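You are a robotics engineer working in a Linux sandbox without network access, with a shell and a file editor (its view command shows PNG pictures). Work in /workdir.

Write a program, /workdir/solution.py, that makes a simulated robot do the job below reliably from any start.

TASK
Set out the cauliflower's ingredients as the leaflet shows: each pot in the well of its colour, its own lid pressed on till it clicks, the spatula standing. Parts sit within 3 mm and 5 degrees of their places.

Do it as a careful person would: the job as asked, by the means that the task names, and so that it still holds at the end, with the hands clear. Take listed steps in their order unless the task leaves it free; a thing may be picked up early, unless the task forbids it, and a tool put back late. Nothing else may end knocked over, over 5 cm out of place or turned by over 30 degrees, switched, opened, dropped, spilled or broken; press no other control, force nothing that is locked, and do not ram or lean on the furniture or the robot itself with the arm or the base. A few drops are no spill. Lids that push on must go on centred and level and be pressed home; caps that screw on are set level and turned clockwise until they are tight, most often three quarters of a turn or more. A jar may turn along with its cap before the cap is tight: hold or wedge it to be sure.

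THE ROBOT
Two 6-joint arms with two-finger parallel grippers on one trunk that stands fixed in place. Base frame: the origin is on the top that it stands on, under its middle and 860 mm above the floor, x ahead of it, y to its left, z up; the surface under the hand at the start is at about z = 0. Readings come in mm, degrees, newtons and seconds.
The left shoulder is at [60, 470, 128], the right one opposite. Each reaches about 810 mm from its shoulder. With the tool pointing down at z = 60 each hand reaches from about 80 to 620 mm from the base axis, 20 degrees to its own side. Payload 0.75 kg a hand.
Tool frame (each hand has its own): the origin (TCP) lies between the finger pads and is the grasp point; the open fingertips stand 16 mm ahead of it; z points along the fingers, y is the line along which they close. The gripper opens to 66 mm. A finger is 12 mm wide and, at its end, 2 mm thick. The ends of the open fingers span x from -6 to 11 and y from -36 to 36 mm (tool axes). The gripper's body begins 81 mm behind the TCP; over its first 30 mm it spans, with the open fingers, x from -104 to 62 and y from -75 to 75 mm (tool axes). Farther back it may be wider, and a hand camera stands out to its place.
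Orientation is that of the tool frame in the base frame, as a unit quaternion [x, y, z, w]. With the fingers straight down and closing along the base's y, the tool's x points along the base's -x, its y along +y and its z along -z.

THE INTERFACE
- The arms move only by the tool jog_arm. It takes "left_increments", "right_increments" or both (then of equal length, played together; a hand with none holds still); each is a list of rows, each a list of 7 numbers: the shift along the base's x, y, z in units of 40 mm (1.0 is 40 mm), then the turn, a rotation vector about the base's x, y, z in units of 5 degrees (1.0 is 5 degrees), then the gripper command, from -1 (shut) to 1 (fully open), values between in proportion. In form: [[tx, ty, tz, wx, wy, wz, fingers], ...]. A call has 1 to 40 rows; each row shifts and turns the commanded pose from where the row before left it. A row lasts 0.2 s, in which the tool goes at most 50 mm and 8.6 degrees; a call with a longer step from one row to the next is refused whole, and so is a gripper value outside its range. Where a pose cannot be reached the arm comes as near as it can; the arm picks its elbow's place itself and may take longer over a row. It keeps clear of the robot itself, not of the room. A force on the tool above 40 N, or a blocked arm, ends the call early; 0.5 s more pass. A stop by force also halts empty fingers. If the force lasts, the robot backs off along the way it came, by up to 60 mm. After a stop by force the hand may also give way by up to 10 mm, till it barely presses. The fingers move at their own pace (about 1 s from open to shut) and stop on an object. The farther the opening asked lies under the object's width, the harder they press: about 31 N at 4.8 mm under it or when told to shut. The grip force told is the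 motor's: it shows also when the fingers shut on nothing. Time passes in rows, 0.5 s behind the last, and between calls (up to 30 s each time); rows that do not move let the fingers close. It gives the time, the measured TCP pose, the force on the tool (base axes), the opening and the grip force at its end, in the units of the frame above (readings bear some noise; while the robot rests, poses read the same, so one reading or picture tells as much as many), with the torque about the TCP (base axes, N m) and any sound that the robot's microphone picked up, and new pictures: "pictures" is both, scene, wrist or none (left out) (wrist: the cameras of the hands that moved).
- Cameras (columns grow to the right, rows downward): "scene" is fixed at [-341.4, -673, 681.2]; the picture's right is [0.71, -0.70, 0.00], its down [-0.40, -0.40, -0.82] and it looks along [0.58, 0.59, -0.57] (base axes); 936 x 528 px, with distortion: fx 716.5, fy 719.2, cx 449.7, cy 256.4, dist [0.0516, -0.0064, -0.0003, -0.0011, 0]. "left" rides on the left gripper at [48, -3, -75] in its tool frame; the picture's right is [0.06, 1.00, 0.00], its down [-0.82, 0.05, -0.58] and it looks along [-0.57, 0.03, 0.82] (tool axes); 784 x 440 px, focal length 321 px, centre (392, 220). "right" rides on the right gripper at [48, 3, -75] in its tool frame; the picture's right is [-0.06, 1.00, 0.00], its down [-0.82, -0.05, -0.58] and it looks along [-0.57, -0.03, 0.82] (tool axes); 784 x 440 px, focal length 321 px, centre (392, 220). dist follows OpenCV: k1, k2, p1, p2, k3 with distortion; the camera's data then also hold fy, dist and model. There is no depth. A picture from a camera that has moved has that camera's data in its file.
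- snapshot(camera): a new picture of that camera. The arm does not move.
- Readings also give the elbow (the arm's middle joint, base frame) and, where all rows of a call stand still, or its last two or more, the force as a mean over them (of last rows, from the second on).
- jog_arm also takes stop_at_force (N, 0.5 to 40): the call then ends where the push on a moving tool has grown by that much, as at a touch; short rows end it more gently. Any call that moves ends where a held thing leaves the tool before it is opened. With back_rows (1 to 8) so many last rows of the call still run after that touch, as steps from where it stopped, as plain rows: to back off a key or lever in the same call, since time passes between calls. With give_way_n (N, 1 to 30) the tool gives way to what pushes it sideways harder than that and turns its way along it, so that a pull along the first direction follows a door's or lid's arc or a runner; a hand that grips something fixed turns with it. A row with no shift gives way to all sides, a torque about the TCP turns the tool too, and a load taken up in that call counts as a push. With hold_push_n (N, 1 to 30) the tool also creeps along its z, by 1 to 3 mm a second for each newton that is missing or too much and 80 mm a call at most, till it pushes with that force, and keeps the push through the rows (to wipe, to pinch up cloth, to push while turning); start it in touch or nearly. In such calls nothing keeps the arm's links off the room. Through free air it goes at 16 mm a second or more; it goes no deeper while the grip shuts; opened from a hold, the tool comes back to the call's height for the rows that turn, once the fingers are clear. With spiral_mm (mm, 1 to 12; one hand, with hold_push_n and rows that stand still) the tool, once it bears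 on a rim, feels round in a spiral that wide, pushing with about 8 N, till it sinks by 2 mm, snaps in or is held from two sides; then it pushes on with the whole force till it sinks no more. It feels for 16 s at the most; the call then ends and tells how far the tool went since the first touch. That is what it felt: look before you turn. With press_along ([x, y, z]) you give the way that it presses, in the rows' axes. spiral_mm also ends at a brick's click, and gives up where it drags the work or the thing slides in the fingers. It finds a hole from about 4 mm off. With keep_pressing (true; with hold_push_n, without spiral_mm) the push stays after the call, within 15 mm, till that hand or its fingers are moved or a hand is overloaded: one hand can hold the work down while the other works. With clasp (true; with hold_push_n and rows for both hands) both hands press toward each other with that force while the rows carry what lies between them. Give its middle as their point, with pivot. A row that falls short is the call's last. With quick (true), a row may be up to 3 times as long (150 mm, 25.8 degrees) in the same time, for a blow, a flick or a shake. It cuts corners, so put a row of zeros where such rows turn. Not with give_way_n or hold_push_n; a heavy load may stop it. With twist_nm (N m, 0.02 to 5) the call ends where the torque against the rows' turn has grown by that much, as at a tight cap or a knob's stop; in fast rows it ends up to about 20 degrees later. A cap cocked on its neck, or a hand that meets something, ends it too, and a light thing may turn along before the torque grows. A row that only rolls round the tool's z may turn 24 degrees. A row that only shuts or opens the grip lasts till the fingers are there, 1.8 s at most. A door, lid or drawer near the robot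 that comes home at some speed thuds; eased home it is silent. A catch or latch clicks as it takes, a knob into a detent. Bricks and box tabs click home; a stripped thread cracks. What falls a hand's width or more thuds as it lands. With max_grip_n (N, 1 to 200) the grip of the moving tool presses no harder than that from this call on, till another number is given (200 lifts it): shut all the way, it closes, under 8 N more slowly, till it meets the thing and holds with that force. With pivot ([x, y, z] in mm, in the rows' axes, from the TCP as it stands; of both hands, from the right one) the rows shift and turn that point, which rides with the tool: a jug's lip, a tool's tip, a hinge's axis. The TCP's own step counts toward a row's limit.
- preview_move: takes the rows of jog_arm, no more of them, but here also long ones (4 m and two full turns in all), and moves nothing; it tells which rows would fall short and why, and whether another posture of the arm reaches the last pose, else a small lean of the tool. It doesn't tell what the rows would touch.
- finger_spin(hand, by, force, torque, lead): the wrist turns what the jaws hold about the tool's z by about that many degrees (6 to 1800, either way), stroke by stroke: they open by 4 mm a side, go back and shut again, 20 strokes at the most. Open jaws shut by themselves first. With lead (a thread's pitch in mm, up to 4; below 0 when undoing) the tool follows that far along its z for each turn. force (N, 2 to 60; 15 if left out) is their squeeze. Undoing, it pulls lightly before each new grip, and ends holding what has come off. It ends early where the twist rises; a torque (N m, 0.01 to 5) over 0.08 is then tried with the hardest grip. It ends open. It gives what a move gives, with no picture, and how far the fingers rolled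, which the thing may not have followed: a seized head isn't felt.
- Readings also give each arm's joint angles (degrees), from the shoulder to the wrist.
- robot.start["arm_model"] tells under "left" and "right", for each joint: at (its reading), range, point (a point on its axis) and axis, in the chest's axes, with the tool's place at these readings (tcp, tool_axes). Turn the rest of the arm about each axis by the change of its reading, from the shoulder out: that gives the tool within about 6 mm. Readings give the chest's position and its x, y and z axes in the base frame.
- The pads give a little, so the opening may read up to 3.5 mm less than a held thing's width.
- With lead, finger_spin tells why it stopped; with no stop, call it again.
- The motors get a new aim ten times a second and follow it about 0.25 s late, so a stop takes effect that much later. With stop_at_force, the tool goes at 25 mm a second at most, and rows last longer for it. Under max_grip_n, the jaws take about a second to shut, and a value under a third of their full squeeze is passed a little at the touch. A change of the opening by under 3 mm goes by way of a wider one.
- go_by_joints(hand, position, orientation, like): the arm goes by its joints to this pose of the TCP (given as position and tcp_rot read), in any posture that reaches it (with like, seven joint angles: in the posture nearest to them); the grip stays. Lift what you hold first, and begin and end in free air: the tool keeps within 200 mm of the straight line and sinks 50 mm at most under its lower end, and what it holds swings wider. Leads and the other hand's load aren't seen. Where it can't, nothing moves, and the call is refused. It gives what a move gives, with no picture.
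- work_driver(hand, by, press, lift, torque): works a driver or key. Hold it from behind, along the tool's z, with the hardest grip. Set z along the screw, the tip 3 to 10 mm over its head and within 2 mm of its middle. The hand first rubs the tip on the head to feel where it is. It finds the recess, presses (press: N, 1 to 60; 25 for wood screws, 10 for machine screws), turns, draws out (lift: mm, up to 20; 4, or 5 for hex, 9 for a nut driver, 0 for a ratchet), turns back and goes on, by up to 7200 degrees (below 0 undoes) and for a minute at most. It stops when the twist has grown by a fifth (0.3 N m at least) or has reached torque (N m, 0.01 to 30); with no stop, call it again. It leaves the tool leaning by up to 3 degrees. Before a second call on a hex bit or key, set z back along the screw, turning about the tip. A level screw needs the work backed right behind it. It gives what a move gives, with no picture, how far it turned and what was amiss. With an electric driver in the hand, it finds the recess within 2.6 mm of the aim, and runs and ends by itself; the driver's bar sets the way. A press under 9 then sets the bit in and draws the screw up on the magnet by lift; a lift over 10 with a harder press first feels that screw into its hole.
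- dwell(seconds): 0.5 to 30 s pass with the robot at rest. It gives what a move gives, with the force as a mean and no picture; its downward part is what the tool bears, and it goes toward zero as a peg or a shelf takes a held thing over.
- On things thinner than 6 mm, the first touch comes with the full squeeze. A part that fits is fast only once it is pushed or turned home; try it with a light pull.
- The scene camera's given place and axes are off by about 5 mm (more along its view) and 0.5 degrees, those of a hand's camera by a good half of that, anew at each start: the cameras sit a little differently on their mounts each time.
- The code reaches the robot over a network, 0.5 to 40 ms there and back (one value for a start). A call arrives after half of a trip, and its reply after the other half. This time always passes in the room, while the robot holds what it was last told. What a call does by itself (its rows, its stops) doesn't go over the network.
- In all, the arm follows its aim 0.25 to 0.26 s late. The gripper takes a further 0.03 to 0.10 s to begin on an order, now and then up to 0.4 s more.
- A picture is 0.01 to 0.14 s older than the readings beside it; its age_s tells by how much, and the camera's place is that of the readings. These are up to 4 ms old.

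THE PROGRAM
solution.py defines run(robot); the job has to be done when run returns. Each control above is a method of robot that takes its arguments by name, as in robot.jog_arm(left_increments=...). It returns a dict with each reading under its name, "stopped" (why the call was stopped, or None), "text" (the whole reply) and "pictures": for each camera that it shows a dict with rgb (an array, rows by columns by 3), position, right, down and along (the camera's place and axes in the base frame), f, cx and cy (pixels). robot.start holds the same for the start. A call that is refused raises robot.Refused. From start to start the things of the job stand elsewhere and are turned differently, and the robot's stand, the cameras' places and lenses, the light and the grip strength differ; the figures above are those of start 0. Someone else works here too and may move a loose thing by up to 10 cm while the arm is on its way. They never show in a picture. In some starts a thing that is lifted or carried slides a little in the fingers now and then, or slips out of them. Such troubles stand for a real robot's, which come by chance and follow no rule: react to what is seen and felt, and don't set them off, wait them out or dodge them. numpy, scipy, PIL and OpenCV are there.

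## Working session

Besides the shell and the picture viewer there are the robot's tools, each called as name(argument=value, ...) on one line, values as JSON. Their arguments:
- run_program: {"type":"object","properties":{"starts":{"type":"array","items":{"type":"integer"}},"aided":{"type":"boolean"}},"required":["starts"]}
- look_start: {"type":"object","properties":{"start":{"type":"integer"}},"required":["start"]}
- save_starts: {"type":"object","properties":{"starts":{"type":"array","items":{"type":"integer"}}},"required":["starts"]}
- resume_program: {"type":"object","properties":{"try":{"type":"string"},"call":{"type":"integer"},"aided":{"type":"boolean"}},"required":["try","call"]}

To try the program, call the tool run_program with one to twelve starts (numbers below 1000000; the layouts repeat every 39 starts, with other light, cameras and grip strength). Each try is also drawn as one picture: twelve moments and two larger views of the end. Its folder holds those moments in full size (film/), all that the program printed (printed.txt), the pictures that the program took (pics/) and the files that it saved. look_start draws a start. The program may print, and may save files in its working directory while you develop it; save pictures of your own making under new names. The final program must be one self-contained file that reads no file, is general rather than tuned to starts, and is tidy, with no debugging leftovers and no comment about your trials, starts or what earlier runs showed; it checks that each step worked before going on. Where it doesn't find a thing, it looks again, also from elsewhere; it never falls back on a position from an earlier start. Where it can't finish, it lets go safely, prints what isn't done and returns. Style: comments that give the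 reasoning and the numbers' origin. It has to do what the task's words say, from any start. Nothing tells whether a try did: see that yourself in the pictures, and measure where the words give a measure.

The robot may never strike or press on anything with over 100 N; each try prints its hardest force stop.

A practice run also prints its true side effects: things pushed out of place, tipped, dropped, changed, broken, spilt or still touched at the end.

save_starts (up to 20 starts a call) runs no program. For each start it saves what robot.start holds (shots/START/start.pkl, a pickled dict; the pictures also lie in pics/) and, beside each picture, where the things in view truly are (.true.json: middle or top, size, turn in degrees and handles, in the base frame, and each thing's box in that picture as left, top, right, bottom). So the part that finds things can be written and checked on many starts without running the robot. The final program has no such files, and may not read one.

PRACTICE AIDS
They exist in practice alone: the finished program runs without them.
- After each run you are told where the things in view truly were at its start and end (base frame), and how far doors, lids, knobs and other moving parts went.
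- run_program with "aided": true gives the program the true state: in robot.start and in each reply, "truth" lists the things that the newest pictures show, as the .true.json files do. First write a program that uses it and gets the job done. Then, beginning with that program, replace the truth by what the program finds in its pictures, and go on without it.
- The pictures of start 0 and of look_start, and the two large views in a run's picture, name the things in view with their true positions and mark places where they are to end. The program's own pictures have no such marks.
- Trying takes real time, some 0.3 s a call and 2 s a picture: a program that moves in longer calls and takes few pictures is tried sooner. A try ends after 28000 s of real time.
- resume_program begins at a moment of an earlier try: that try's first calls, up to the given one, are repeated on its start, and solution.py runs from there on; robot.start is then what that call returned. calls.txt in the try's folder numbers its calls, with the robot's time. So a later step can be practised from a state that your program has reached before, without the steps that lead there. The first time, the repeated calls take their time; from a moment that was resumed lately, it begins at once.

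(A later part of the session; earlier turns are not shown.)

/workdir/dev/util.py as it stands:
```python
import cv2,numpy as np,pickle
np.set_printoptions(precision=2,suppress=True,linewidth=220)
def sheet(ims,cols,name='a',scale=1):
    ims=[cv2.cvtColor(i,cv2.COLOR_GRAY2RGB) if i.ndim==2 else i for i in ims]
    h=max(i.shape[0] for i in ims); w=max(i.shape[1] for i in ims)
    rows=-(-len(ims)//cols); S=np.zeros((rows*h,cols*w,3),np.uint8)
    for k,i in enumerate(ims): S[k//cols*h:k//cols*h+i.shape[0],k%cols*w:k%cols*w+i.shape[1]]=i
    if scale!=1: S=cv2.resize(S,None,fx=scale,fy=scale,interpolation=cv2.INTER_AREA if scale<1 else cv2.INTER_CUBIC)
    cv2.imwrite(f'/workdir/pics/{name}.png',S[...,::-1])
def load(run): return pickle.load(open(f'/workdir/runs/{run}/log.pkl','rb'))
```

```bash
cd /workdir && for s in 72 74 75 76 77 78 79 80 81 83; do echo "== $s"; awk '/pink spatula/&&/plan/{f=1} f' runs/026_start$s/notes.txt | grep -v -E 'route|settle|found (teal|purple|green|red|blue|yellow|orange)' | cut -c1-170 | head -24; done
```

```text
== 72
[328 728s] plan pink spatula right 0.00 [ 85.24 -367.1 129.49] [-0. 0.01 -1. ] [ -45. -129. 151.] [-0. -0. -1.] True
[329 733s] hover pink spatula 0.38 [-0.11 -0.06 0.25] [ 0.01 -0. 1. ]
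[331 736s] at grasp [ 0.16 0.26 -0.03] [-0.35 -0.05 0.45]
[332 738s] gripped 7.00 25.00 [-0.06 -0.24 0.6 ]
[333 740s] >> ['stopped in row 8 (right hand): the held thing left the tool; the commanded pose is now the measured one']
[333 740s] TROUBLE the right arm fell short: stopped in row 8 (right hand): the held thing left the tool; the commanded pose is now the measured one
[337 747s] search pink spatula 0.77 [ 84.99 -370.04 72.66] [ 0.01 -0. 1. ]
[338 749s] locate pink spatula 0.70 2 [ 85.24 -369.79 71.94] [ 0.01 -0. 1. ] 0.38
[338 749s] plan pink spatula right 24.00 [ 86. -369.66 129.14] [ 0.02 0.41 -0.91] [ -45. -131.7 151.7] [ 0. 0.41 -0.91] True
[339 754s] hover pink spatula 0.47 [-0.96 -0.4 1.4 ] [ 0. -0.01 1. ]
[342 758s] at grasp [-0.39 -0.53 -0.48] [ 0.23 0.09 -0.17]
[343 760s] gripped 7.00 24.90 [0.13 0.36 2.06]
[344 766s] hold 0.38 [-2.95 0.35 -6.88] moved [ 0.08 0.34 -0.18] 1.32 7.00
[346 769s] lower 9 2N [ 3.77 4.31 15.04] [-0.45 -0.89] [-0.1 -0.9 12.1]
[348 772s] hold 0.50 [-3.01 0.26 -7.85] moved [-0.06 -0.09 -0.97] 1.61 7.00
[352 778s] lower 9 2N [-0.59 -1.04 6.58] [0.27 0.03] [0.5 1.6 0.7]
[353 780s] lower 0 3N [ 0.36 -0.68 -0.1 ] [0.2 0.07] [ 0.8 -1.1 7.3]
[357 786s] check pink spatula 2 0.62 0.91 0.31 [ 0.46 -0.88 0.09] [ 0.08 -0.05]
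[358 790s] check purple lid 1 0.72 1.14 2.12 [-0.29 -0.99 0.87] [0.19 2.11]
[359 792s] check teal lid 1 0.79 1.28 1.23 [-0.78 -0.11 2.06] [0.56 1.09]
[361 800s] check yellow lid 1 0.75 0.91 0.41 [ 0.49 0.26 -1.24] [ 0.34 -0.24]
[362 802s] check orange lid 1 0.73 0.46 0.55 [ 0.15 0.3 -0.49] [0.51 0.2 ]
[363 805s] check green lid 1 0.74 1.37 1.87 [ 0.81 -1.49 -2.02] [1.87 0.08]
[364 807s] check red lid 1 0.76 1.18 1.42 [ 1.27 -0.88 -1.52] [ 1.16 -0.82]
== 74
[297 635s] plan pink spatula right 0.00 [ 85.03 -366.95 130.3 ] [-0. 0. -1.] [ -45. -129. 151.] [-0. -0. -1.] True
[298 640s] hover pink spatula 0.56 [-0.1 0.14 0. ] [ 0. -0. 1.]
[302 647s] at grasp [ 1.26 -1.65 1.34] [-0.18 0.39 -0.02]
[304 649s] at grasp [-0.07 -0.44 -0.83] [ 0.06 0.34 -0.27]
[305 650s] gripped 7.10 19.90 [-0.82 1.18 0.61]
[308 656s] >> ['heard: thud']
[310 659s] DROPPED pink spatula 12 [ 55.28 -260.73 249.65]
[310 659s] TROUBLE test drop of pink spatula
[314 665s] search pink spatula 0.60 [ -19.74 -214.87 15.18] [-0.87 0.49 0.03]
[315 669s] locate pink spatula 0.62 2 [ -19.05 -214.56 14.1 ] [-0.88 0.48 0.06] 0.48
[316 676s] locate pink spatula 0.67 3 [ -19.99 -215.94 17.03] [-0.87 0.5 0.01] 0.29
[316 676s] plan pink spatula right -90.00 [ -10.31 -221.54 30.38] [-0.01 0.01 -1. ] [ -32.22 -262.78 31.5 ] [ 0. 0. -1.] False
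[317 685s] hover pink spatula 0.58 [ 0.04 0.03 -0.15] [-0.86 0.5 0.01]
[319 688s] at grasp [0.11 0.08 0.6 ] [ 0.28 -0.45 -0.22]
[320 690s] gripped 10.90 20.00 [0.32 0.32 1.16]
[321 694s] hold 0.54 [73.84 -0.14 13.09] moved [ 0.5 -0.23 0.47] 0.39 10.90
[324 698s] lower 0 2N [-1.05 0.25 -0.97] [-40.53 40.5 ] [-0.3 0.5 8.9]
[328 708s] locate pink spatula 0.41 1 [ -38.63 -252.05 9.63] [-0.74 0.66 0.12] 0.32
[329 713s] search pink spatula 0.47 [ -90.36 -252.34 78.34] [-0.2 -0.14 0.97]
[330 720s] search pink spatula 0.66 [ -40.24 -256.31 17.01] [-0.71 0.7 0.05]
[331 731s] locate pink spatula 0.64 3 [ -40.37 -256.09 16.79] [-0.71 0.7 0.06] 0.31
[331 731s] plan pink spatula right 90.00 [ -36.98 -259.44 30.04] [-0.04 0.04 -1. ] [ -37.17 -257.83 31.5 ] [ 0. -0. -1.] False
[332 737s] hover pink spatula 0.57 [-0.45 0.88 -2.91] [-0.71 0.71 -0.02]
[334 740s] at grasp [-0.6 1.23 0.35] [-0.19 0.12 -0.28]
== 75
[256 565s] plan pink spatula right 0.00 [ 85.51 -367.07 129.76] [-0.01 0.01 -1. ] [ -45. -129. 151.] [-0. -0. -1.] True
[257 570s] hover pink spatula 0.64 [-0.33 0.17 0.61] [ 0. -0.01 1. ]
[259 573s] at grasp [-0.02 -0.81 0.23] [ 0.11 0.46 -0.09]
[260 575s] gripped 6.90 32.90 [ 0.2 -0.12 0.18]
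[263 580s] >> ['heard: thud']
[265 582s] DROPPED pink spatula 9 [ 75.85 -307.6 250.33]
[265 582s] TROUBLE test drop of pink spatula
[269 589s] search pink spatula 0.53 [ 115.26 -301.02 15.78] [ 0.98 -0.19 0.03]
[270 593s] locate pink spatula 0.77 2 [ 129.07 -303.01 14.82] [ 0.97 -0.13 -0.22] 0.23
[271 598s] locate pink spatula 0.75 3 [ 127.7 -303.42 17.63] [ 0.96 -0.13 -0.24] 0.38
[271 598s] plan pink spatula right 90.00 [ 127. -303.33 31.69] [-0.23 0.03 -0.97] [ 47.17 -282.17 31.5 ] [-0. 0. -1.] False
[272 608s] hover pink spatula 0.74 [-0.26 -0.28 0.71] [ 0.96 -0.12 -0.25]
[274 611s] at grasp [-0.67 -0.9 -0.58] [-0.08 -0.08 0.14]
[275 612s] gripped 10.90 32.80 [0.66 0.18 1.35]
[276 618s] hold 0.48 [-67.29 -0.12 12.18] moved [-0.52 -0.08 0.07] 0.45 10.90
[278 621s] lower 0 2N [ 0.5 -0.27 0.51] [ 40.6 -40.43] [-0.6 -0.9 9.7]
[282 630s] locate pink spatula 0.45 1 [ 53.21 -283.38 12.17] [ 0.68 -0.73 0.07] 0.27
[283 635s] locate pink spatula 0.59 2 [ 51.17 -283.13 14.95] [ 0.69 -0.72 0.06] 0.53
[283 635s] TROUBLE no way to take the pink spatula from where it is
[288 644s] locate pink spatula 0.58 3 [ 51.57 -283.5 15.18] [ 0.68 -0.73 0.08] 0.29
[289 649s] locate pink spatula 0.52 4 [ 50.34 -284.04 17.78] [ 0.7 -0.71 0.03] 0.50
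[289 649s] plan pink spatula right 90.00 [ 47.29 -280.95 31.17] [ 0.02 -0.02 -1. ] [ 47.17 -282.17 31.5 ] [-0. 0. -1.] False
[290 657s] hover pink spatula 0.55 [ 0.38 -0.13 -0.58] [ 0.7 -0.71 0.03]
[292 660s] at grasp [ 0.4 -1.2 1.46] [-0.02 0.36 0.16]
== 76
[325 560s] plan pink spatula right 0.00 [ 85.41 -366.72 129.43] [-0.01 0.01 -1. ] [ -45. -129. 151.] [-0. -0. -1.] True
[326 564s] hover pink spatula 0.69 [-0.33 0.06 0.4 ] [ 0.01 -0. 1. ]
[328 567s] at grasp [ 0.71 -0.57 0.46] [0.06 0.36 0. ]
[329 569s] gripped 6.80 22.10 [-0.64 0.5 0.44]
[332 574s] >> ['heard: thud, thud']
[334 577s] DROPPED pink spatula 9 [ 81.24 -316.56 250.98]
[334 577s] TROUBLE test drop of pink spatula
[338 584s] search pink spatula 0.48 [ 86.62 -265.17 12.75] [0.04 1. 0.08]
[339 588s] search pink spatula 0.47 [ 84.9 -268.28 16.51] [0.06 1. 0.08]
[340 592s] search pink spatula 0.50 [ 83.93 -270.34 17.94] [0.06 1. 0.04]
[341 600s] search pink spatula 0.62 [ 83.34 -270.93 19.27] [0.05 1. 0.07]
[342 605s] locate pink spatula 0.36 3 [ 85.72 -268.26 14.21] [0.02 0.99 0.15] 0.24
[343 608s] search pink spatula 0.46 [ 86.16 -268.63 10.95] [0.03 0.99 0.11]
[344 613s] search pink spatula 0.62 [ 83.89 -270.56 18.85] [0.04 1. 0.08]
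[345 621s] locate pink spatula 0.60 3 [ 83.58 -270.49 21.11] [0.04 1. 0.06] 0.25
[345 621s] plan pink spatula right -52.00 [ 83.47 -273.16 33.77] [-0.02 -0.57 -0.82] [ 20. -222.79 72.55] [-0. 0.79 -0.62] False
[347 632s] hover pink spatula 0.15 [-0.15 -0.93 6.36] [0.04 0.99 0.14]
[347 632s] found pink spatula 0.61 [ 83.03 -276.59 18.24] [ 0.04 1. -0. ]
[347 632s] TROUBLE the pink spatula is no longer where it was
[352 644s] locate pink spatula 0.43 1 [ 86.9 -266.48 11.13] [0.03 0.99 0.11] 0.17
[353 649s] locate pink spatula 0.67 2 [ 83.58 -270.32 20.78] [0.04 1. 0.08] 0.19
[353 649s] plan pink spatula right -44.00 [ 83.54 -271.46 32.63] [-0.03 -0.66 -0.75] [ 20. -221.9 74.28] [-0. 0.69 -0.72] False
[355 661s] hover pink spatula 0.15 [0.3 2.38 3.03] [0.04 0.99 0.11]
[355 661s] found pink spatula 0.64 [ 83.21 -276.18 20.7 ] [ 0.03 1. -0.04]
== 77
[296 598s] plan pink spatula right 0.00 [ 85.59 -366.94 129.23] [-0.01 0.01 -1. ] [ -45. -129. 151.] [-0. -0. -1.] True
[297 604s] hover pink spatula 0.68 [-0.06 -0.01 -0.41] [ 0. -0. 1.]
[300 609s] at grasp [ 0.37 -0.34 0.61] [-0.04 0.18 0.03]
[301 610s] gripped 7.00 27.30 [0.73 0.41 0.67]
[304 616s] >> ['heard: thud']
[306 618s] DROPPED pink spatula 12 [ 58.97 -269.97 250.87]
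[306 618s] TROUBLE test drop of pink spatula
[310 625s] search pink spatula 0.81 [ 149.3 -279.1 9.3] [ 0.32 -0.94 -0.06]
[311 629s] locate pink spatula 0.87 2 [ 146.93 -280.55 12.91] [ 0.36 -0.92 -0.13] 0.45
[312 634s] locate pink spatula 0.84 3 [ 148.32 -280.5 10.78] [ 0.36 -0.92 -0.13] 0.44
[312 634s] plan pink spatula right 90.00 [ 131.42 -237.56 30.41] [-0.05 0.12 -0.99] [ 15.85 -250.85 31.5 ] [-0. 0. -1.] False
[313 642s] hover pink spatula 0.77 [-0.4 -0.17 0.23] [ 0.36 -0.92 -0.13]
[315 645s] at grasp [ 0.21 0.4 -0.78] [ 0.09 -0.08 -0.04]
[316 647s] gripped 11.00 27.20 [ 0.28 -0.45 1.52]
[317 652s] hold 0.60 [-111.51 -0.75 12.42] moved [-0.4 -0.57 0.41] 0.93 11.00
[319 655s] lower 0 2N [-0.03 1.14 0.9 ] [ 40.62 -40.41] [-1. 0.1 9.6]
[323 663s] locate pink spatula 0.61 1 [ 51.9 -281.81 13.24] [ 0.69 -0.72 0.06] 0.26
[324 668s] locate pink spatula 0.60 2 [ 50.97 -281.56 15.05] [ 0.69 -0.72 0.06] 0.47
[324 668s] TROUBLE no way to take the pink spatula from where it is
[329 677s] locate pink spatula 0.64 3 [ 53.98 -282.37 10.72] [ 0.71 -0.7 -0.01] 0.29
[330 683s] locate pink spatula 0.65 4 [ 50.78 -281.73 15.43] [ 0.69 -0.72 0.06] 0.49
[330 683s] TROUBLE no way to take the pink spatula from where it is
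[335 691s] check purple lid 1 0.80 1.47 1.19 [ 0.22 -1.32 1.53] [0.7 0.96]
[336 693s] check teal lid 1 0.78 1.81 0.96 [-0.2 -1.82 2.17] [0.34 0.9 ]
== 78
[299 585s] plan pink spatula right 0.00 [ 84.91 -366.49 130.26] [ 0. 0. -1.] [ -45. -129. 151.] [-0. -0. -1.] True
[300 590s] hover pink spatula 0.64 [-0.01 0.32 0.28] [0. 0. 1.]
[302 593s] at grasp [-0.11 -1.02 1.49] [ 0.16 0.06 -0.03]
[303 594s] gripped 6.80 33.20 [-0.13 0.76 -0.76]
[306 599s] >> ['heard: thud']
[308 602s] DROPPED pink spatula 9 [ 77.24 -313.42 251.36]
[308 602s] TROUBLE test drop of pink spatula
[312 608s] search pink spatula 0.48 [ 65.15 -259.46 15.19] [-0.04 1. 0.04]
[313 612s] search pink spatula 0.52 [ 63.92 -264.52 20.04] [-0. 1. -0.04]
[314 617s] locate pink spatula 0.52 3 [ 64.45 -264.59 16.54] [-0. 1. 0.] 0.28
[315 623s] locate pink spatula 0.53 4 [ 64.37 -264.61 17.12] [-0.01 1. -0. ] 0.36
[315 623s] plan pink spatula right 90.00 [ 64.39 -268.59 30.62] [ 0. -0. -1.] [ 47.17 -252.17 31.5 ] [-0. 0. -1.] False
[316 627s] hover pink spatula 0.58 [-0.07 0.08 -0.67] [-0.01 1. -0.01]
[318 630s] at grasp [ 0.09 -0.7 -0.32] [ 0. 0.11 -0.02]
[319 632s] gripped 10.80 32.50 [-0.67 0.94 0.6 ]
[321 643s] hold 0.43 [-68.76 -0.16 12.18] moved [-1.32 -0.03 -0.74] 1.04 10.80
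[323 646s] lower 0 2N [ 0.15 -0.25 0.98] [ 40.54 -40.49] [0.1 0.5 8.6]
[327 656s] locate pink spatula 0.48 1 [ 50.43 -253.18 11.57] [ 0.69 -0.72 0.09] 0.31
[328 660s] locate pink spatula 0.71 2 [ 48.7 -253.48 14.91] [ 0.71 -0.7 0.03] 0.48
[328 660s] TROUBLE no way to take the pink spatula from where it is
[333 671s] locate pink spatula 0.72 3 [ 48.85 -253.76 15.04] [ 0.71 -0.7 0.02] 0.33
[334 677s] locate pink spatula 0.72 4 [ 48.74 -253.58 15. ] [ 0.71 -0.7 0.03] 0.46
[334 677s] TROUBLE no way to take the pink spatula from where it is
[339 687s] check purple lid 1 0.80 1.20 1.17 [ 0.11 -1.17 0.84] [0.22 1.15]
== 79
[315 705s] plan pink spatula right 0.00 [ 85.35 -367.03 130.01] [-0. 0. -1.] [ -45. -129. 151.] [-0. -0. -1.] True
[316 710s] hover pink spatula 0.64 [ 0.12 -0.01 -0.05] [0.01 0. 1. ]
[318 714s] at grasp [-0.54 -0.28 -1.05] [-0.02 -0.12 0.23]
[319 715s] gripped 7.00 21.60 [0.38 0.49 1.33]
[322 720s] >> ['heard: thud']
[324 722s] DROPPED pink spatula 7 [ 82.22 -350.64 251.56]
[324 722s] TROUBLE test drop of pink spatula
[328 729s] search pink spatula 0.50 [ 88.31 -292.94 16.35] [-0.01 1. 0.03]
[329 732s] search pink spatula 0.57 [ 81.87 -300.39 32.68] [ 0.04 0.99 -0.12]
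[330 739s] locate pink spatula 0.59 3 [ 81.7 -300.3 33.89] [ 0.05 0.99 -0.14] 0.20
[331 744s] locate pink spatula 0.56 4 [ 82.18 -299.61 32.48] [ 0.06 0.99 -0.15] 0.20
[331 744s] plan pink spatula right -52.00 [ 82.18 -299.55 45.42] [-0.04 -0.73 -0.68] [ 20. -222.79 72.55] [-0. 0.79 -0.62] False
[333 756s] hover pink spatula 0.16 [0.08 3.53 4.6 ] [ 0.06 0.99 -0.1 ]
[333 756s] found pink spatula 0.46 [ 81.64 -323.03 19.44] [ 0.03 1. -0.02]
[333 756s] TROUBLE the pink spatula is no longer where it was
[338 767s] locate pink spatula 0.59 1 [ 85.85 -296.83 21.99] [ 0.03 1. -0.06] 0.07
[339 772s] locate pink spatula 0.59 2 [ 81.96 -299.26 32.68] [ 0.06 0.98 -0.16] 0.18
[339 772s] plan pink spatula right -44.00 [ 82.06 -297.52 44.45] [-0.05 -0.82 -0.57] [ 20. -221.9 74.28] [-0. 0.69 -0.72] False
[341 783s] hover pink spatula 0.18 [-0.39 -0.27 1.39] [ 0.05 0.99 -0.14]
[341 783s] found pink spatula 0.53 [ 81.84 -333.33 15.12] [0.01 1. 0.05]
[341 783s] TROUBLE the pink spatula is no longer where it was
[346 795s] locate pink spatula 0.60 1 [ 85.81 -296.21 22.45] [ 0.03 1. -0.07] 0.02
[347 800s] locate pink spatula 0.57 2 [ 82.02 -299.32 32.5 ] [ 0.06 0.99 -0.16] 0.18
[347 800s] plan pink spatula right -52.00 [ 82.03 -299.21 45.44] [-0.04 -0.73 -0.68] [ 20. -222.79 72.55] [-0. 0.79 -0.62] False
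== 80
[265 554s] plan pink spatula right 0.00 [ 85.68 -366.87 129.38] [-0.01 0. -1. ] [ -45. -129. 151.] [-0. -0. -1.] True
[266 559s] hover pink spatula 0.70 [-0.13 -0.18 0. ] [ 0. -0. 1.]
[269 564s] at grasp [ 0.37 -0.82 0.25] [ 0.12 -0.13 -0.06]
[270 565s] gripped 6.90 26.20 [-1.01 0.45 0. ]
[273 571s] >> ['heard: thud']
[275 574s] DROPPED pink spatula 12 [ 72.96 -282.78 248.94]
[275 574s] TROUBLE test drop of pink spatula
[279 581s] search pink spatula 0.45 [ 77.09 -232.7 14.71] [0.05 1. 0.05]
[280 585s] search pink spatula 0.52 [ 75.1 -236.66 19.92] [0.07 1. 0.06]
[281 590s] locate pink spatula 0.44 3 [ 75.32 -236.61 17.84] [0.04 0.99 0.12] 0.26
[282 596s] locate pink spatula 0.58 4 [ 74.49 -237.51 21.03] [0.04 1. 0.08] 0.26
[282 596s] plan pink spatula right -52.00 [ 74.36 -240.51 33.62] [-0.02 -0.55 -0.84] [ 20. -222.79 72.55] [-0. 0.79 -0.62] False
[284 608s] hover pink spatula 0.08 [-0.48 2.09 3.28] [0.03 0.99 0.12]
[284 608s] found pink spatula 0.48 [ 74.85 -255.77 17.39] [0.04 1. 0.01]
[284 608s] TROUBLE the pink spatula is no longer where it was
[289 619s] locate pink spatula 0.47 1 [ 77.32 -232.31 12.33] [0.04 0.99 0.09] 0.11
[290 624s] locate pink spatula 0.56 1 [ 74.17 -236.33 19.39] [ 0.02 1. -0.01] 0.19
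[291 631s] locate pink spatula 0.68 2 [ 76. -238.69 18.96] [ 0.09 1. -0. ] 0.39
[291 631s] plan pink spatula right 90.00 [ 75.66 -242.64 32.46] [-0. -0. -1.] [ 47.17 -252.17 31.5 ] [-0. 0. -1.] False
[292 638s] hover pink spatula 0.04 [-0.63 0.44 -7.48] [ 0.08 0.99 -0.1 ]
[292 638s] found pink spatula 0.63 [ 74.83 -230.43 23.45] [ 0.04 1. -0.08]
[292 638s] TROUBLE the pink spatula is no longer where it was
[297 646s] locate pink spatula 0.61 2 [ 74.91 -236.88 19.72] [0.04 0.99 0.09] 0.22
[298 652s] locate pink spatula 0.66 3 [ 74.56 -237.65 21.33] [0.04 1. 0.08] 0.26
== 81
[342 740s] plan pink spatula right 0.00 [ 84.99 -366.44 130.35] [-0. 0. -1.] [ -45. -129. 151.] [-0. -0. -1.] True
[343 746s] hover pink spatula 0.69 [-0.07 0.02 -0.17] [ 0. -0. 1.]
[345 749s] at grasp [ 1.35 -2.2 1.44] [-0. 0.22 0.06]
[347 751s] at grasp [-1.35 0.01 -1.8 ] [ 0.15 0.13 -0.06]
[348 752s] gripped 6.90 22.20 [-0.14 1.49 1.36]
[351 757s] >> ['heard: thud']
[353 759s] DROPPED pink spatula 8 [ 75.14 -333.08 253.61]
[353 759s] TROUBLE test drop of pink spatula
[357 766s] search pink spatula 0 None
[358 769s] search pink spatula 0.51 [ 41.93 -244.09 77.95] [ 0.15 -0.12 0.98]
[359 774s] search pink spatula 0.57 [ 83.12 -262.93 16.09] [-0.55 0.84 -0.01]
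[360 782s] locate pink spatula 0.60 4 [ 83.12 -262.59 16.03] [-0.55 0.84 0.01] 0.33
[361 788s] locate pink spatula 0.63 4 [ 83.05 -262.5 15.79] [-0.55 0.83 0.02] 0.29
[361 788s] plan pink spatula right -90.00 [ 89.3 -271.93 29.04] [-0.01 0.02 -1. ] [ 42.22 -247.22 31.5 ] [-0. -0. -1.] False
[362 798s] hover pink spatula 0.61 [ 0.18 0.3 -0.5 ] [-0.55 0.83 0.01]
[364 801s] at grasp [-0.9 -0.45 0.37] [-0.18 0.21 -0.14]
[365 803s] gripped 10.80 22.10 [0.71 1.13 0.04]
[367 818s] hold 0.46 [75.11 0.6 13.78] moved [1.07 0.48 0.27] 0.63 11.00
[369 821s] lower 0 2N [-2.46 -1.15 -1.39] [ 40.73 -40.3 ] [0.7 0.5 7.6]
[373 830s] locate pink spatula 0 1 None 0.14
[374 834s] search pink spatula 0 None
[375 838s] search pink spatula 0 None
[376 845s] search pink spatula 0 None
[377 856s] search pink spatula 0 None
== 83
[266 571s] plan pink spatula right 0.00 [ 84.81 -366.7 130.42] [-0. 0. -1.] [ -45. -129. 151.] [-0. -0. -1.] True
[267 577s] hover pink spatula 0.52 [-0.05 0.22 0.14] [ 0. -0. 1.]
[270 582s] at grasp [-0.68 -0.05 0.63] [-0.05 0.01 -0.15]
[271 583s] gripped 6.80 33.20 [ 0.51 0.75 -0.01]
[274 589s] >> ['heard: thud']
[276 592s] DROPPED pink spatula 13 [ 36.58 -229.34 250.64]
[276 592s] TROUBLE test drop of pink spatula
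[280 598s] search pink spatula 0.44 [ -8.8 -223.07 9.64] [-0.99 0.04 0.12]
[281 602s] search pink spatula 0.44 [ -8.8 -223.07 9.64] [-0.99 0.04 0.12]
[282 609s] search pink spatula 0.66 [ -8.75 -224.5 14.84] [-1. 0.06 0.03]
[283 617s] locate pink spatula 0.66 3 [ -8.42 -224.81 16.67] [-1. 0.06 0.04] 0.48
[284 623s] locate pink spatula 0.67 4 [ -8.48 -224.55 16.2 ] [-1. 0.05 0.04] 0.34
[284 623s] plan pink spatula right -90.00 [ 3.03 -225.15 29.26] [-0.04 0. -1. ] [ -32.22 -262.78 31.5 ] [ 0. 0. -1.] False
[285 631s] hover pink spatula 0.50 [ 0.05 0.08 -0.34] [-1. 0.05 0.04]
[287 634s] at grasp [ 1.07 0.06 -0.52] [ 0.21 -0.09 0.16]
[288 636s] gripped 10.90 33.30 [-0.19 -0.67 0.7 ]
[289 642s] hold 0.53 [74.15 0.06 14.04] moved [0.54 0.23 0.87] 1.91 10.90
[291 645s] lower 0 2N [-0.35 0.06 -0.46] [-40.51 40.52] [-0.5 -0.5 4.1]
[295 655s] locate pink spatula 0.52 1 [ -36.76 -252.45 10.24] [-0.73 0.67 0.1 ] 0.39
[296 660s] locate pink spatula 0.66 2 [ -39.06 -255.03 17.73] [-0.71 0.71 0.01] 0.31
[296 660s] plan pink spatula right 52.00 [ -41.54 -252.55 26.24] [ 0.43 -0.43 -0.79] [ -70. -218.48 78.07] [ 0. 0.79 -0.62] False
[297 666s] hover pink spatula 0.69 [-0.2 0.51 -0.48] [-0.71 0.7 0.02]
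[299 669s] at grasp [0.2 0.35 0.67] [0.02 0.03 0.02]
[300 671s] gripped 10.70 33.30 [-0.36 0.36 -0.49]
```

```bash
cd /workdir && cat dev/pl.py dev/mc.py; grep -n "def allows" -A28 src/30_arm.py; grep -n "def ease" -A22 src/30_arm.py
```

```text
"""offline planning harness"""
import sys; sys.path.insert(0,'/workdir/dev'); sys.path.insert(0,'/workdir')
from vw import *
import json
def things(s):
    T={}
    for c in ('scene','left','right'):
        for t in json.load(open(f'/workdir/shots/{s}/pics/000_{c}.true.json'))['things']: T.setdefault(t['name'],t)
    return T
class Fake:
    class Refused(Exception): pass
    def __init__(s,n): s.start=pickle.load(open(f'/workdir/shots/{n}/start.pkl','rb'))
def _allows(arm,pose):
    pose=pose+4*unit((arm.shoulder-pose.p)*[1,1,0]); P=pose@hand_points(66)[:,:3]; r=np.linalg.norm((P-arm.shoulder)[:,:2],axis=1)
    return min(outside(r-106,P[:,2]-80).min(),outside(r-52,P[:,2]-135).min())>0
Arm.allows=_allows
def setup(s,flip=1):
    T=things(s); job=Job(Fake(s))
    sp=[t for n,t in T.items() if 'spatula' in n][0]; o=np.r_[np.array(sp['centre'][:2])-HOLDER[:2],0]
    job.calibration.base=Pose(-o); job.origin=o
    for arm in job.arms: arm.mount(job.arms[0].robot.start['pictures'][arm.side])
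    for n,t in T.items():
        w=n.split()
        for p in job.parts:
            if p.name==w[0]+' '+w[-1]:
                c=np.array(t['centre'])-o; a=t['tilt']*DEG
                ax=np.array([np.sin(a)*np.sign(c[0])*(flip if a>1.3 else 1),0,np.cos(a)])
                p.pose=upright(c+ax*p.height/2,ax) if p.kind!='spatula' else Pose(c+62.5*EZ,about_z(np.pi/2))
    return job
def chain(job,p,limit=4):
    out=[]; keep=p.pose
    try:
        for _ in range(limit):
            grip,a,b,done=Planner(job.arms,job.room(p),p).plan(); out.append((grip,a,b)); p.pose=b
            if done and length(b.p-p.home.p)<1 and p.miss(b)[1]<.05: return out
    except Trouble: return None
    finally: p.pose=keep
if __name__=='__main__':
    from multiprocessing import Pool
    def one(s):
        res=[]
        for flip in (1,-1):
            job=setup(s,flip)
            if flip<0 and not any(p.pose and abs(p.pose.axis[2])<.3 for p in job.parts): continue
            for p in job.parts:
                if p.pose is not None:
                    ch=chain(job,p)
                    if not ch: res.append('FAIL %s %s flip %d'%(p.name,(p.middle()+job.origin).round().tolist(),flip))
                    elif len(ch)>1 and abs(p.pose.axis[2])>.3: res.append('%s x%d'%(p.name,len(ch)))
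                p.pose=p.home
        return s,res
    with Pool(2) as pool:
        for s,r in pool.imap(one,[int(a) for a in sys.argv[1:]] or range(39)):
            if r: print(s,'; '.join(sorted(set(r))))
"""planner on random fallen parts: mc.py spatula|flip|edge|pot N"""
import sys; sys.path.insert(0,'/workdir/dev')
from pl import *
import time
def one(a):
    kind,seed=a; rng=np.random.default_rng(seed); job=setup(int(rng.integers(39)))
    for p in job.pots.values(): p.pose=p.home
    lids=list(job.lids.values())
    if kind=='spatula': k=7; p=job.parts[-1]
    elif kind=='pot':
        k=0; j=rng.integers(7); p=list(job.pots.values())[j]
        for q in list(job.pots.values())[j+1:]: q.pose=None
    else: k=rng.integers(7); p=lids[k]
    for q in lids[:k]: q.pose=q.home
    src=p.pose.p if p.pose is not None and kind!='pot' else np.array([rng.uniform(-150,150),rng.uniform(150,350)*(1 if kind=='pot' else -1),0])
    p.handled=True; room=job.room(p)
    for _ in range(500):
        mid=src+(p.home.p-src)*rng.uniform(0,.5)**(2 if kind=='spatula' else 1)+rng.normal(0,30,3); w=about_z(rng.uniform(0,7))@EX
        pose=p.resting(mid,w if kind in('spatula','edge') else -EZ)
        if kind=='pot':
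            pose=p.resting(mid,w)
            for _ in range(int(rng.integers(0,200))):   # rolls until it meets something
                nxt=pose+cross(EZ,w)
                if room.distances(nxt@p.shape+[0,0,1]).min()<0.3: break
                pose=nxt
        if kind=='spatula' and rng.random()<.25: pose=Pose(pose.p,pose.R@about_z(1.4))
        pts=pose@p.shape
        if np.ptp(job.block.ground(pts))==0 and room.distances(pts+[0,0,1]).min()>0 and (kind!='spatula' or room.distances(np.linspace(pose.p,pose@(-125*EZ),30)+[0,0,3]).min()>6.5) and room.distances(p.middle(pose)[None]).min()>5: break
    else: return None
    p.pose=pose; t=time.process_time(); ch=chain(job,p,5)
    return seed,p.name,p.middle(pose).round().tolist(),pose.axis.round(1).tolist(),ch and [(type(g).__name__,g.arm.side[0],round(g.pitch/DEG)) for g,_,_ in ch],round(time.process_time()-t),(-job.calibration.base.p[:2]).round().tolist()
if __name__=='__main__':
    from multiprocessing import Pool
    with Pool(2) as pool: R=[r for r in pool.imap(one,[(sys.argv[1],s) for s in range(int(sys.argv[2]))]) if r]
    for r in R:
        if not r[4] or '-v' in sys.argv: print(*r)
    print(sys.argv[1],'ok',sum(bool(r[4]) for r in R),'of',len(R),'max cpu',max(r[5] for r in R),'carries',np.bincount([len(r[4] or []) for r in R]))
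227:    def allows(self, pose):
228-        """Whether the robot lets the tool go to a pose and a little beyond, towards the arm's foot."""
229-        inward = (self.shoulder - pose.p) * [1, 1, 0]
230-        if length(inward) > 230:    # farther out, no part of the hand comes near the foot
231-            return True
232-        path = self.arc(self.pose, pose + -90 * unit(inward), 200) + [pose + 4 * unit(inward)]
233-        aims = [self.aim] + [self.aim_for(self.joints_for(p)[0]) for p in path]
234-        rows = [(a.step_to(b) / ROW_UNITS).tolist() + [1] for a, b in zip(aims, aims[1:])]
235-        preview = self.call("preview_move", **{self.side + "_increments": rows})
236-        return "every row is in reach" in preview["text"]
237-
238-    # ---- moving
239-
240-    def send(self, aims, picture=False):
241-        """Plays commanded base-frame poses, one a row. A stop on the way is a Trouble."""
242-        rows, last = [], self.aim
243-        fingers = 2 * min(self.opening, FULL_OPENING) / FULL_OPENING - 1
244-        for aim in aims:
245-            step = last.step_to(aim)
246-            # A row takes 50 mm and 8.6 degrees at most.
247-            count = int(max(length(step[:3]) / 48, length(step[3:]) / (8.3 * DEG))) + 1
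248-            rows += [(step / ROW_UNITS / count).tolist() + [fingers]] * count
249-            last = aim
250-        for first in range(0, len(rows), 40):
251-            options = {"pictures": "wrist"} if picture and first + 40 >= len(rows) else {}
252-            options[self.side + "_increments"] = rows[first:first + 40]
253-            self.read(self.call("jog_arm", **options))
254-            if self.reply["stopped"] or "out of reach" in self.reply["text"]:
255-                self.reset_aim()
219:    def ease(self, pose):
220-        """How far (radians) the pose stays from joint limits and singularities; below 0: out."""
221-        q, spare = self.joints_for(pose)
222-        limits = self.linkage.limits
223-        return min(np.min(q - limits[:, 0]) - 4 * DEG, np.min(limits[:, 1] - q) - 4 * DEG,
224-                   q[4] - 18 * DEG, 125 * DEG - abs(q[3]), 110 * DEG - abs(q[0]),
225-                   (spare - 8) * DEG)
226-
227-    def allows(self, pose):
228-        """Whether the robot lets the tool go to a pose and a little beyond, towards the arm's foot."""
229-        inward = (self.shoulder - pose.p) * [1, 1, 0]
230-        if length(inward) > 230:    # farther out, no part of the hand comes near the foot
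231-            return True
232-        path = self.arc(self.pose, pose + -90 * unit(inward), 200) + [pose + 4 * unit(inward)]
233-        aims = [self.aim] + [self.aim_for(self.joints_for(p)[0]) for p in path]
234-        rows = [(a.step_to(b) / ROW_UNITS).tolist() + [1] for a, b in zip(aims, aims[1:])]
235-        preview = self.call("preview_move", **{self.side + "_increments": rows})
236-        return "every row is in reach" in preview["text"]
237-
238-    # ---- moving
239-
240-    def send(self, aims, picture=False):
241-        """Plays commanded base-frame poses, one a row. A stop on the way is a Trouble."""
```

```bash
cd /workdir && cat dev/vw.py dev/dbg.py; for s in 74 75 77 83; do echo "== $s"; awk '/DROPPED/{f=1} f' runs/026_start$s/notes.txt | grep -v -E 'route|settle|check (teal|purple|green|red|blue|yellow|orange)|found (teal|purple|green|red|blue|yellow|orange)' | cut -c1-150 | sed -n '14,40p'; done
```

```text
import sys,pickle,glob,cv2,numpy as np
sys.path.insert(0,'/workdir/dev')
from util import *
exec(''.join(open(f).read() for f in sorted(glob.glob('/workdir/src/*.py'))).replace('#dbg',''))
def note(*a): pass
def keep_view(*a): pass
def keep_move(*a): pass
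def views(run,name='views'):
    out=[]; f=open(f'/workdir/runs/{run}/{name}.pkl','rb')
    while True:
        try: out.append(pickle.load(f))
        except (EOFError,pickle.UnpicklingError): return out
def mk(d):
    rgb=cv2.imdecode(d['png'],1); f=d.get('f',(321.1,392,220))
    v=View(dict(rgb=rgb,f=f[0],cx=f[1],cy=f[2]),Pose(*d['pose']),d['balance']); v.mount=Pose(*d['mount']); v.raw=rgb
    v.hand=v.pose@v.mount.inverse(); v.block=Block(Pose(*d['block'])) if 'block' in d else Block(); v.call=d['call']
    for side in (-1,1):
        for hull in FINGER_HULLS: v.cover(v.clear,v.hand@((hull+[0,d['width']/2,0])*[1,side,1]),4)
    return v
def part(name,block=None):
    c,k=name.split(); block=block or Block(); return Spatula(block) if k=='spatula' else Round(block,k,c)
def dots(v,pts,im,col,s=1):
    for q in v.project(pts):
        if abs(q).max()<5000: cv2.circle(im,tuple(np.round((q+.5)*s-.5).astype(int).tolist()),1,col,-1)
def draw(v,p,pose,im,col=(255,255,255),s=1):
    if p.kind=='spatula': return dots(v,pose@p.shape,im,col,s)
    for r,z in ((p.radius,0),(p.radius,-p.side)): dots(v,pose@(spokes(EZ,40)*r+z*EZ),im,col,s)
def rings(v,im,s=1):
    for c in WELLS: dots(v,v.block.ring(c,count=32),im,(0,0,0),s)
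def show(run,calls,cols=2,scale=1,crop=None,overlay=True):
    ims=[]
    for d in views(run):
        if d['call'] in calls:
            v=mk(d); im=v.raw.copy()
            if overlay:
                rings(v,im)
                for n,(p,R,pl) in d['parts'].items():
                    if not(d['held'] and d['held'][0]==n): draw(v,part(n),Pose(p,R),im,(255,0,255))
                if d['held']: draw(v,part(d['held'][0]),v.hand@Pose(*d['held'][1:]),im)
            if crop: im=im[crop[1]:crop[3],crop[0]:crop[2]].copy()
            cv2.putText(im,str(d['call']),(4,16),0,.55,(255,255,0),2); ims.append(im)
    sheet(ims,cols,'a',scale)
if __name__=='__main__':
    a=sys.argv; show(a[1],[int(x) for x in a[2].split(',')],int(a[3]) if len(a)>3 else 2,float(a[4]) if len(a)>4 else 1,overlay='raw' not in a)


import pickle, time, traceback
np.set_printoptions(precision=2, suppress=True, linewidth=400)
_LOG = open("notes.txt", "w"); _VIEWS = open("views.pkl", "wb"); _MOVES = open("moves.pkl", "wb"); _STATE = dict(calls=0, t=0, truth={})
def _fmt(a):
    if isinstance(a, (float, np.floating)): return "%.2f" % a
    if isinstance(a, tuple): return " ".join(map(_fmt, a))
    return " ".join(str(a).split())
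def note(*a):
    print("[%d %.0fs]" % (_STATE["calls"], _STATE["t"]), *map(_fmt, a), file=_LOG, flush=True)
def keep_move(arm, q, before, free, rest, rows, run):
    pickle.dump(dict(call=_STATE["calls"], t=_STATE["t"], side=arm.side, goal=q, before=before, q=arm.q, free=free, rest=rest, rows=rows, run=run, drag=arm.drag, trim=arm.trim.copy(), cmd=arm.linkage.inverse(arm.aim)[0], levers=arm.levers(q), held=arm.opening == 0), _MOVES); _MOVES.flush()
def keep_view(job, arm, view, count):
    _STATE["job"] = job
    pickle.dump(dict(call=_STATE["calls"], side=arm.side, pose=(view.pose.p, view.pose.R), mount=(view.mount.p, view.mount.R), width=arm.width, balance=arm.balance.copy(), count=count,
        png=cv2.imencode(".png", arm.picture["rgb"])[1], f=(arm.picture["f"], arm.picture["cx"], arm.picture["cy"]), truth=arm.reply.get("truth"), base=(job.calibration.base.p, job.calibration.base.R),
        held=job.grip and (job.grip.part.name, job.grip.held.p, job.grip.held.R), block=(job.block.pose.p, job.block.pose.R), local=arm.local, handled=[p.name for p in job.parts if p.handled],
        parts={p.name: (p.pose.p, p.pose.R, p.placed) for p in job.parts if p.pose is not None}), _VIEWS); _VIEWS.flush()
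class _Spy:
    def __init__(s, robot): s._r = robot; s.start = robot.start; s.Refused = robot.Refused
    def __getattr__(s, n):
        def f(*a, **k):
            r = getattr(s._r, n)(*a, **k); _STATE["calls"] += 1; _STATE["t"] = r.get("time", _STATE["t"])
            if _STATE["t"] > 1900: raise RuntimeError("dev time cap")
            odd = [l for l in r["text"].split("\n") if not l.startswith(("time", "left_", "right_", "chest", "left joints", "right joints", "pictures", "truth", "stops so far", "taken"))]
            if odd: note("  >>", [l[:130] for l in odd])
            return r
        return f
_run = run
def run(robot):
    t = time.time(); c = time.process_time()
    try: _run(_Spy(robot))
    except Exception: note(traceback.format_exc()[-900:]); print(traceback.format_exc()[-400:])
    note("end", "real %.0f cpu %.0f" % (time.time() - t, time.process_time() - c))
== 74
[330 720s] search pink spatula 0.66 [ -40.24 -256.31 17.01] [-0.71 0.7 0.05]
[331 731s] locate pink spatula 0.64 3 [ -40.37 -256.09 16.79] [-0.71 0.7 0.06] 0.31
[331 731s] plan pink spatula right 90.00 [ -36.98 -259.44 30.04] [-0.04 0.04 -1. ] [ -37.17 -257.83 31.5 ] [ 0. -0. -1.] False
[332 737s] hover pink spatula 0.57 [-0.45 0.88 -2.91] [-0.71 0.71 -0.02]
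[334 740s] at grasp [-0.6 1.23 0.35] [-0.19 0.12 -0.28]
[335 742s] gripped 11.20 20.00 [ 1.62 -0.03 0.37]
[336 746s] hold 0.42 [-67.87 -0.2 14.86] moved [-2.56 0.08 1.65] 1.83 11.20
[339 750s] lower 0 2N [0.09 0.29 0.58] [-40.61 40.41] [-1.5 -1.3 5.6]
[343 759s] locate pink spatula 0.42 1 [ -35.66 -253.42 10.51] [-0.74 0.66 0.11] 0.32
[344 764s] locate pink spatula 0.65 2 [ -37.57 -255.57 16.64] [-0.72 0.7 0.02] 0.32
[344 764s] plan pink spatula right 90.00 [ -34.46 -258.58 30.04] [-0.02 0.02 -1. ] [ -37.17 -257.83 31.5 ] [ 0. -0. -1.] False
[345 770s] hover pink spatula 0.58 [ 0.05 0.18 -0.69] [-0.71 0.7 -0. ]
[347 773s] at grasp [-2.17 -0.73 -0.94] [ 0.04 0.01 -0.07]
[349 775s] at grasp [1.54 0.86 1.82] [0.01 0.06 0.06]
[350 776s] gripped 11.20 20.00 [ 0.33 -0.22 -0.69]
[351 780s] hold 0.35 [-66.65 1.05 15.04] moved [-1.1 1.11 0.24] 0.75 11.20
[353 783s] lower 0 2N [-0.13 -0.79 0.07] [-40.47 40.56] [-0.6 -1.4 6.3]
[357 792s] locate pink spatula 0.43 1 [ -37.16 -253.51 10.05] [-0.74 0.67 0.11] 0.32
[358 799s] locate pink spatula 0.64 2 [ -39.32 -256.05 17.03] [-0.71 0.71 0.02] 0.31
[358 799s] plan pink spatula right 90.00 [ -36.33 -259.03 30.46] [-0.01 0.01 -1. ] [ -37.17 -257.83 31.5 ] [ 0. -0. -1.] False
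[359 805s] hover pink spatula 0.59 [ 0.09 0.06 -0.57] [-0.71 0.71 -0. ]
[361 808s] at grasp [ 0.8 -0.21 0.72] [-0.13 0.34 -0.2 ]
[362 810s] gripped 11.20 19.30 [0.13 0.81 0.35]
[363 814s] hold 0.41 [-67.14 0.07 12.7 ] moved [-0.12 0.33 -0.21] 0.74 11.20
[365 817s] lower 0 2N [-0.23 1. 1.12] [-40.63 40.4 ] [-0.3 -0.9 7.6]
[369 826s] locate pink spatula 0.35 1 [ -37.26 -250.4 9.12] [-0.74 0.65 0.13] 0.31
[370 830s] search pink spatula 0.41 [ -35.39 -249.36 16.21] [-0.8 0.6 0.02]
== 75
[283 635s] TROUBLE no way to take the pink spatula from where it is
[288 644s] locate pink spatula 0.58 3 [ 51.57 -283.5 15.18] [ 0.68 -0.73 0.08] 0.29
[289 649s] locate pink spatula 0.52 4 [ 50.34 -284.04 17.78] [ 0.7 -0.71 0.03] 0.50
[289 649s] plan pink spatula right 90.00 [ 47.29 -280.95 31.17] [ 0.02 -0.02 -1. ] [ 47.17 -282.17 31.5 ] [-0. 0. -1.] False
[290 657s] hover pink spatula 0.55 [ 0.38 -0.13 -0.58] [ 0.7 -0.71 0.03]
[292 660s] at grasp [ 0.4 -1.2 1.46] [-0.02 0.36 0.16]
[293 662s] gripped 10.90 33.00 [0.64 1.51 0.89]
[294 666s] hold 0.43 [-66.01 -0.41 12.9 ] moved [-0.12 -0.66 0.28] 1.72 10.90
[296 669s] lower 0 2N [-0.87 0.04 0.36] [ 40.76 -40.27] [-0.3 -0.2 6.1]
[300 677s] locate pink spatula 0.43 1 [ 52.18 -283.8 10.84] [ 0.68 -0.73 0.09] 0.27
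[301 682s] locate pink spatula 0.61 2 [ 49.34 -283.94 15.74] [ 0.7 -0.72 0.05] 0.51
[301 682s] TROUBLE no way to take the pink spatula from where it is
[317 727s] locate pink spatula 0.55 3 [ 48.73 -286.44 20.86] [ 0.69 -0.72 0.04] 0.29
[318 732s] locate pink spatula 0.62 4 [ 49.44 -284.15 16.17] [ 0.71 -0.71 0.03] 0.48
[318 732s] plan pink spatula right 90.00 [ 46.31 -281.01 29.53] [ 0.02 -0.02 -1. ] [ 47.17 -282.17 31.5 ] [-0. 0. -1.] False
[319 740s] hover pink spatula 0.62 [ 0.36 -0.32 0.05] [ 0.71 -0.71 0.03]
[321 743s] at grasp [ 0.36 -1.28 -0.17] [0.12 0.02 0.27]
[322 745s] gripped 10.90 33.00 [-0.64 1.48 0.44]
[323 748s] hold 0.40 [-65.46 -0.78 12.77] moved [-0.42 -0.97 -0.1 ] 2.16 10.90
[325 752s] lower 0 2N [ 0.99 -0.38 0.4 ] [ 40.54 -40.49] [-0.4 -0.5 11.4]
[329 760s] locate pink spatula 0.56 1 [ 51.55 -284.93 13.5 ] [ 0.69 -0.72 0.05] 0.27
[330 765s] locate pink spatula 0.61 2 [ 49.81 -284.86 16.94] [ 0.7 -0.71 0.04] 0.51
[330 765s] plan pink spatula right 90.00 [ 46.6 -281.61 30.26] [ 0.03 -0.03 -1. ] [ 47.17 -282.17 31.5 ] [-0. 0. -1.] False
[331 773s] hover pink spatula 0.57 [ 0.73 0.12 -1.31] [ 0.7 -0.71 0.05]
[333 776s] at grasp [ 0.67 -1.25 0.88] [0.15 0.24 0.28]
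[334 778s] gripped 10.90 32.70 [-0.01 1.57 0.49]
[335 782s] hold 0.39 [-65.76 -0.83 13.11] moved [-0.4 -1.24 -0.02] 1.15 10.90
== 77
[324 668s] TROUBLE no way to take the pink spatula from where it is
[329 677s] locate pink spatula 0.64 3 [ 53.98 -282.37 10.72] [ 0.71 -0.7 -0.01] 0.29
[330 683s] locate pink spatula 0.65 4 [ 50.78 -281.73 15.43] [ 0.69 -0.72 0.06] 0.49
[330 683s] TROUBLE no way to take the pink spatula from where it is
[346 727s] locate pink spatula 0.69 4 [ 50.6 -281.65 16.07] [ 0.7 -0.72 0.05] 0.29
[347 733s] locate pink spatula 0.71 4 [ 50.41 -281.72 16.51] [ 0.7 -0.72 0.04] 0.46
[347 733s] plan pink spatula right 90.00 [ 47.24 -278.45 29.83] [ 0.03 -0.03 -1. ] [ 47.17 -282.17 31.5 ] [-0. 0. -1.] False
[348 741s] hover pink spatula 0.61 [ 0.7 0.11 -1.53] [ 0.71 -0.71 0.01]
[350 744s] at grasp [-0.71 -0.03 -0.67] [ 0.15 0.07 -0.18]
[351 746s] gripped 11.00 26.80 [0.62 0.04 1.43]
[352 749s] TROUBLE the pink spatula has slipped out
[353 750s] >> ['stopped in row 1 (right hand): the held thing left the tool; the commanded pose is now the measured one']
[353 750s] TROUBLE2 the right arm fell short: stopped in row 1 (right hand): the held thing left the tool; the commanded pose is now the measured one
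[358 758s] search pink spatula 0.53 [ 49.65 -282.03 16.79] [ 0.63 -0.78 0.01]
[359 762s] locate pink spatula 0.68 2 [ 48.93 -283.24 15.01] [ 0.66 -0.75 0.03] 0.31
[360 767s] locate pink spatula 0.64 3 [ 48.62 -282.76 15.07] [ 0.65 -0.76 0.05] 0.47
[360 767s] TROUBLE no way to take the pink spatula from where it is
[376 812s] locate pink spatula 0.69 4 [ 48.31 -283.5 16.98] [ 0.67 -0.75 -0. ] 0.31
[377 818s] locate pink spatula 0.63 4 [ 48.65 -282.73 14.92] [ 0.65 -0.76 0.06] 0.46
[377 818s] TROUBLE no way to take the pink spatula from where it is
[392 859s] end real 1528 cpu 68
== 83
[295 655s] locate pink spatula 0.52 1 [ -36.76 -252.45 10.24] [-0.73 0.67 0.1 ] 0.39
[296 660s] locate pink spatula 0.66 2 [ -39.06 -255.03 17.73] [-0.71 0.71 0.01] 0.31
[296 660s] plan pink spatula right 52.00 [ -41.54 -252.55 26.24] [ 0.43 -0.43 -0.79] [ -70. -218.48 78.07] [ 0. 0.79 -0.62] False
[297 666s] hover pink spatula 0.69 [-0.2 0.51 -0.48] [-0.71 0.7 0.02]
[299 669s] at grasp [0.2 0.35 0.67] [0.02 0.03 0.02]
[300 671s] gripped 10.70 33.30 [-0.36 0.36 -0.49]
[301 679s] >> ['stopped in row 36 (right hand): the held thing left the tool; the commanded pose is now the measured one']
[301 679s] TROUBLE the right arm fell short: stopped in row 36 (right hand): the held thing left the tool; the commanded pose is now the measured one
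[305 685s] search pink spatula 0.41 [-15.13 -92.14 55.72] [-0.63 -0.78 -0.03]
[306 690s] search pink spatula 0.52 [ -69.99 -153.24 59.03] [ 0.73 0.68 -0.01]
[307 696s] locate pink spatula 0.34 3 [ -69.89 -152.17 61.6 ] [ 0.73 0.68 -0.04] 0.35
[308 699s] search pink spatula 0.68 [ -71.23 -152.35 52.58] [0.73 0.69 0.02]
[309 704s] locate pink spatula 0.70 2 [ -71.42 -152.65 54.29] [ 0.73 0.69 -0. ] 0.32
[309 704s] plan pink spatula right 90.00 [ -74.29 -155.36 67.81] [-0. -0. -1.] [ -27.83 -252.17 31.5 ] [-0. 0. -1.] False
[310 711s] hover pink spatula 0.66 [ 0.04 -0.04 0.17] [0.73 0.68 0. ]
[312 714s] at grasp [-0.22 -0.42 0.77] [ 0.27 0.02 -0.11]
[313 716s] gripped 10.80 32.50 [-0.07 1.47 0.56]
[314 724s] hold 0.45 [-72.48 -0.07 15.89] moved [-4.96 0.05 3.29] 3.86 10.80
[316 728s] lower 0 2N [-0.6 -0.66 1.46] [ 40.73 -40.3 ] [-1.7 -2.1 13.3]
[320 737s] locate pink spatula 0 1 None 0.30
[321 742s] locate pink spatula 0.68 1 [ -29.86 -251.22 14.31] [ 0.7 -0.71 0.04] 0.41
[322 750s] locate pink spatula 0.60 2 [ -29.27 -251.89 15.14] [ 0.7 -0.71 0.06] 0.32
[322 750s] TROUBLE no way to take the pink spatula from where it is
[338 796s] locate pink spatula 0.60 3 [ -29.26 -251.91 15.1 ] [ 0.7 -0.71 0.06] 0.33
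[339 802s] locate pink spatula 0.66 4 [ -30.01 -252.12 15.8 ] [ 0.71 -0.7 0.04] 0.46
[339 802s] TROUBLE no way to take the pink spatula from where it is
[344 813s] locate pink spatula 0.62 4 [ -29.19 -252.02 15.26] [ 0.7 -0.71 0.05] 0.32
```

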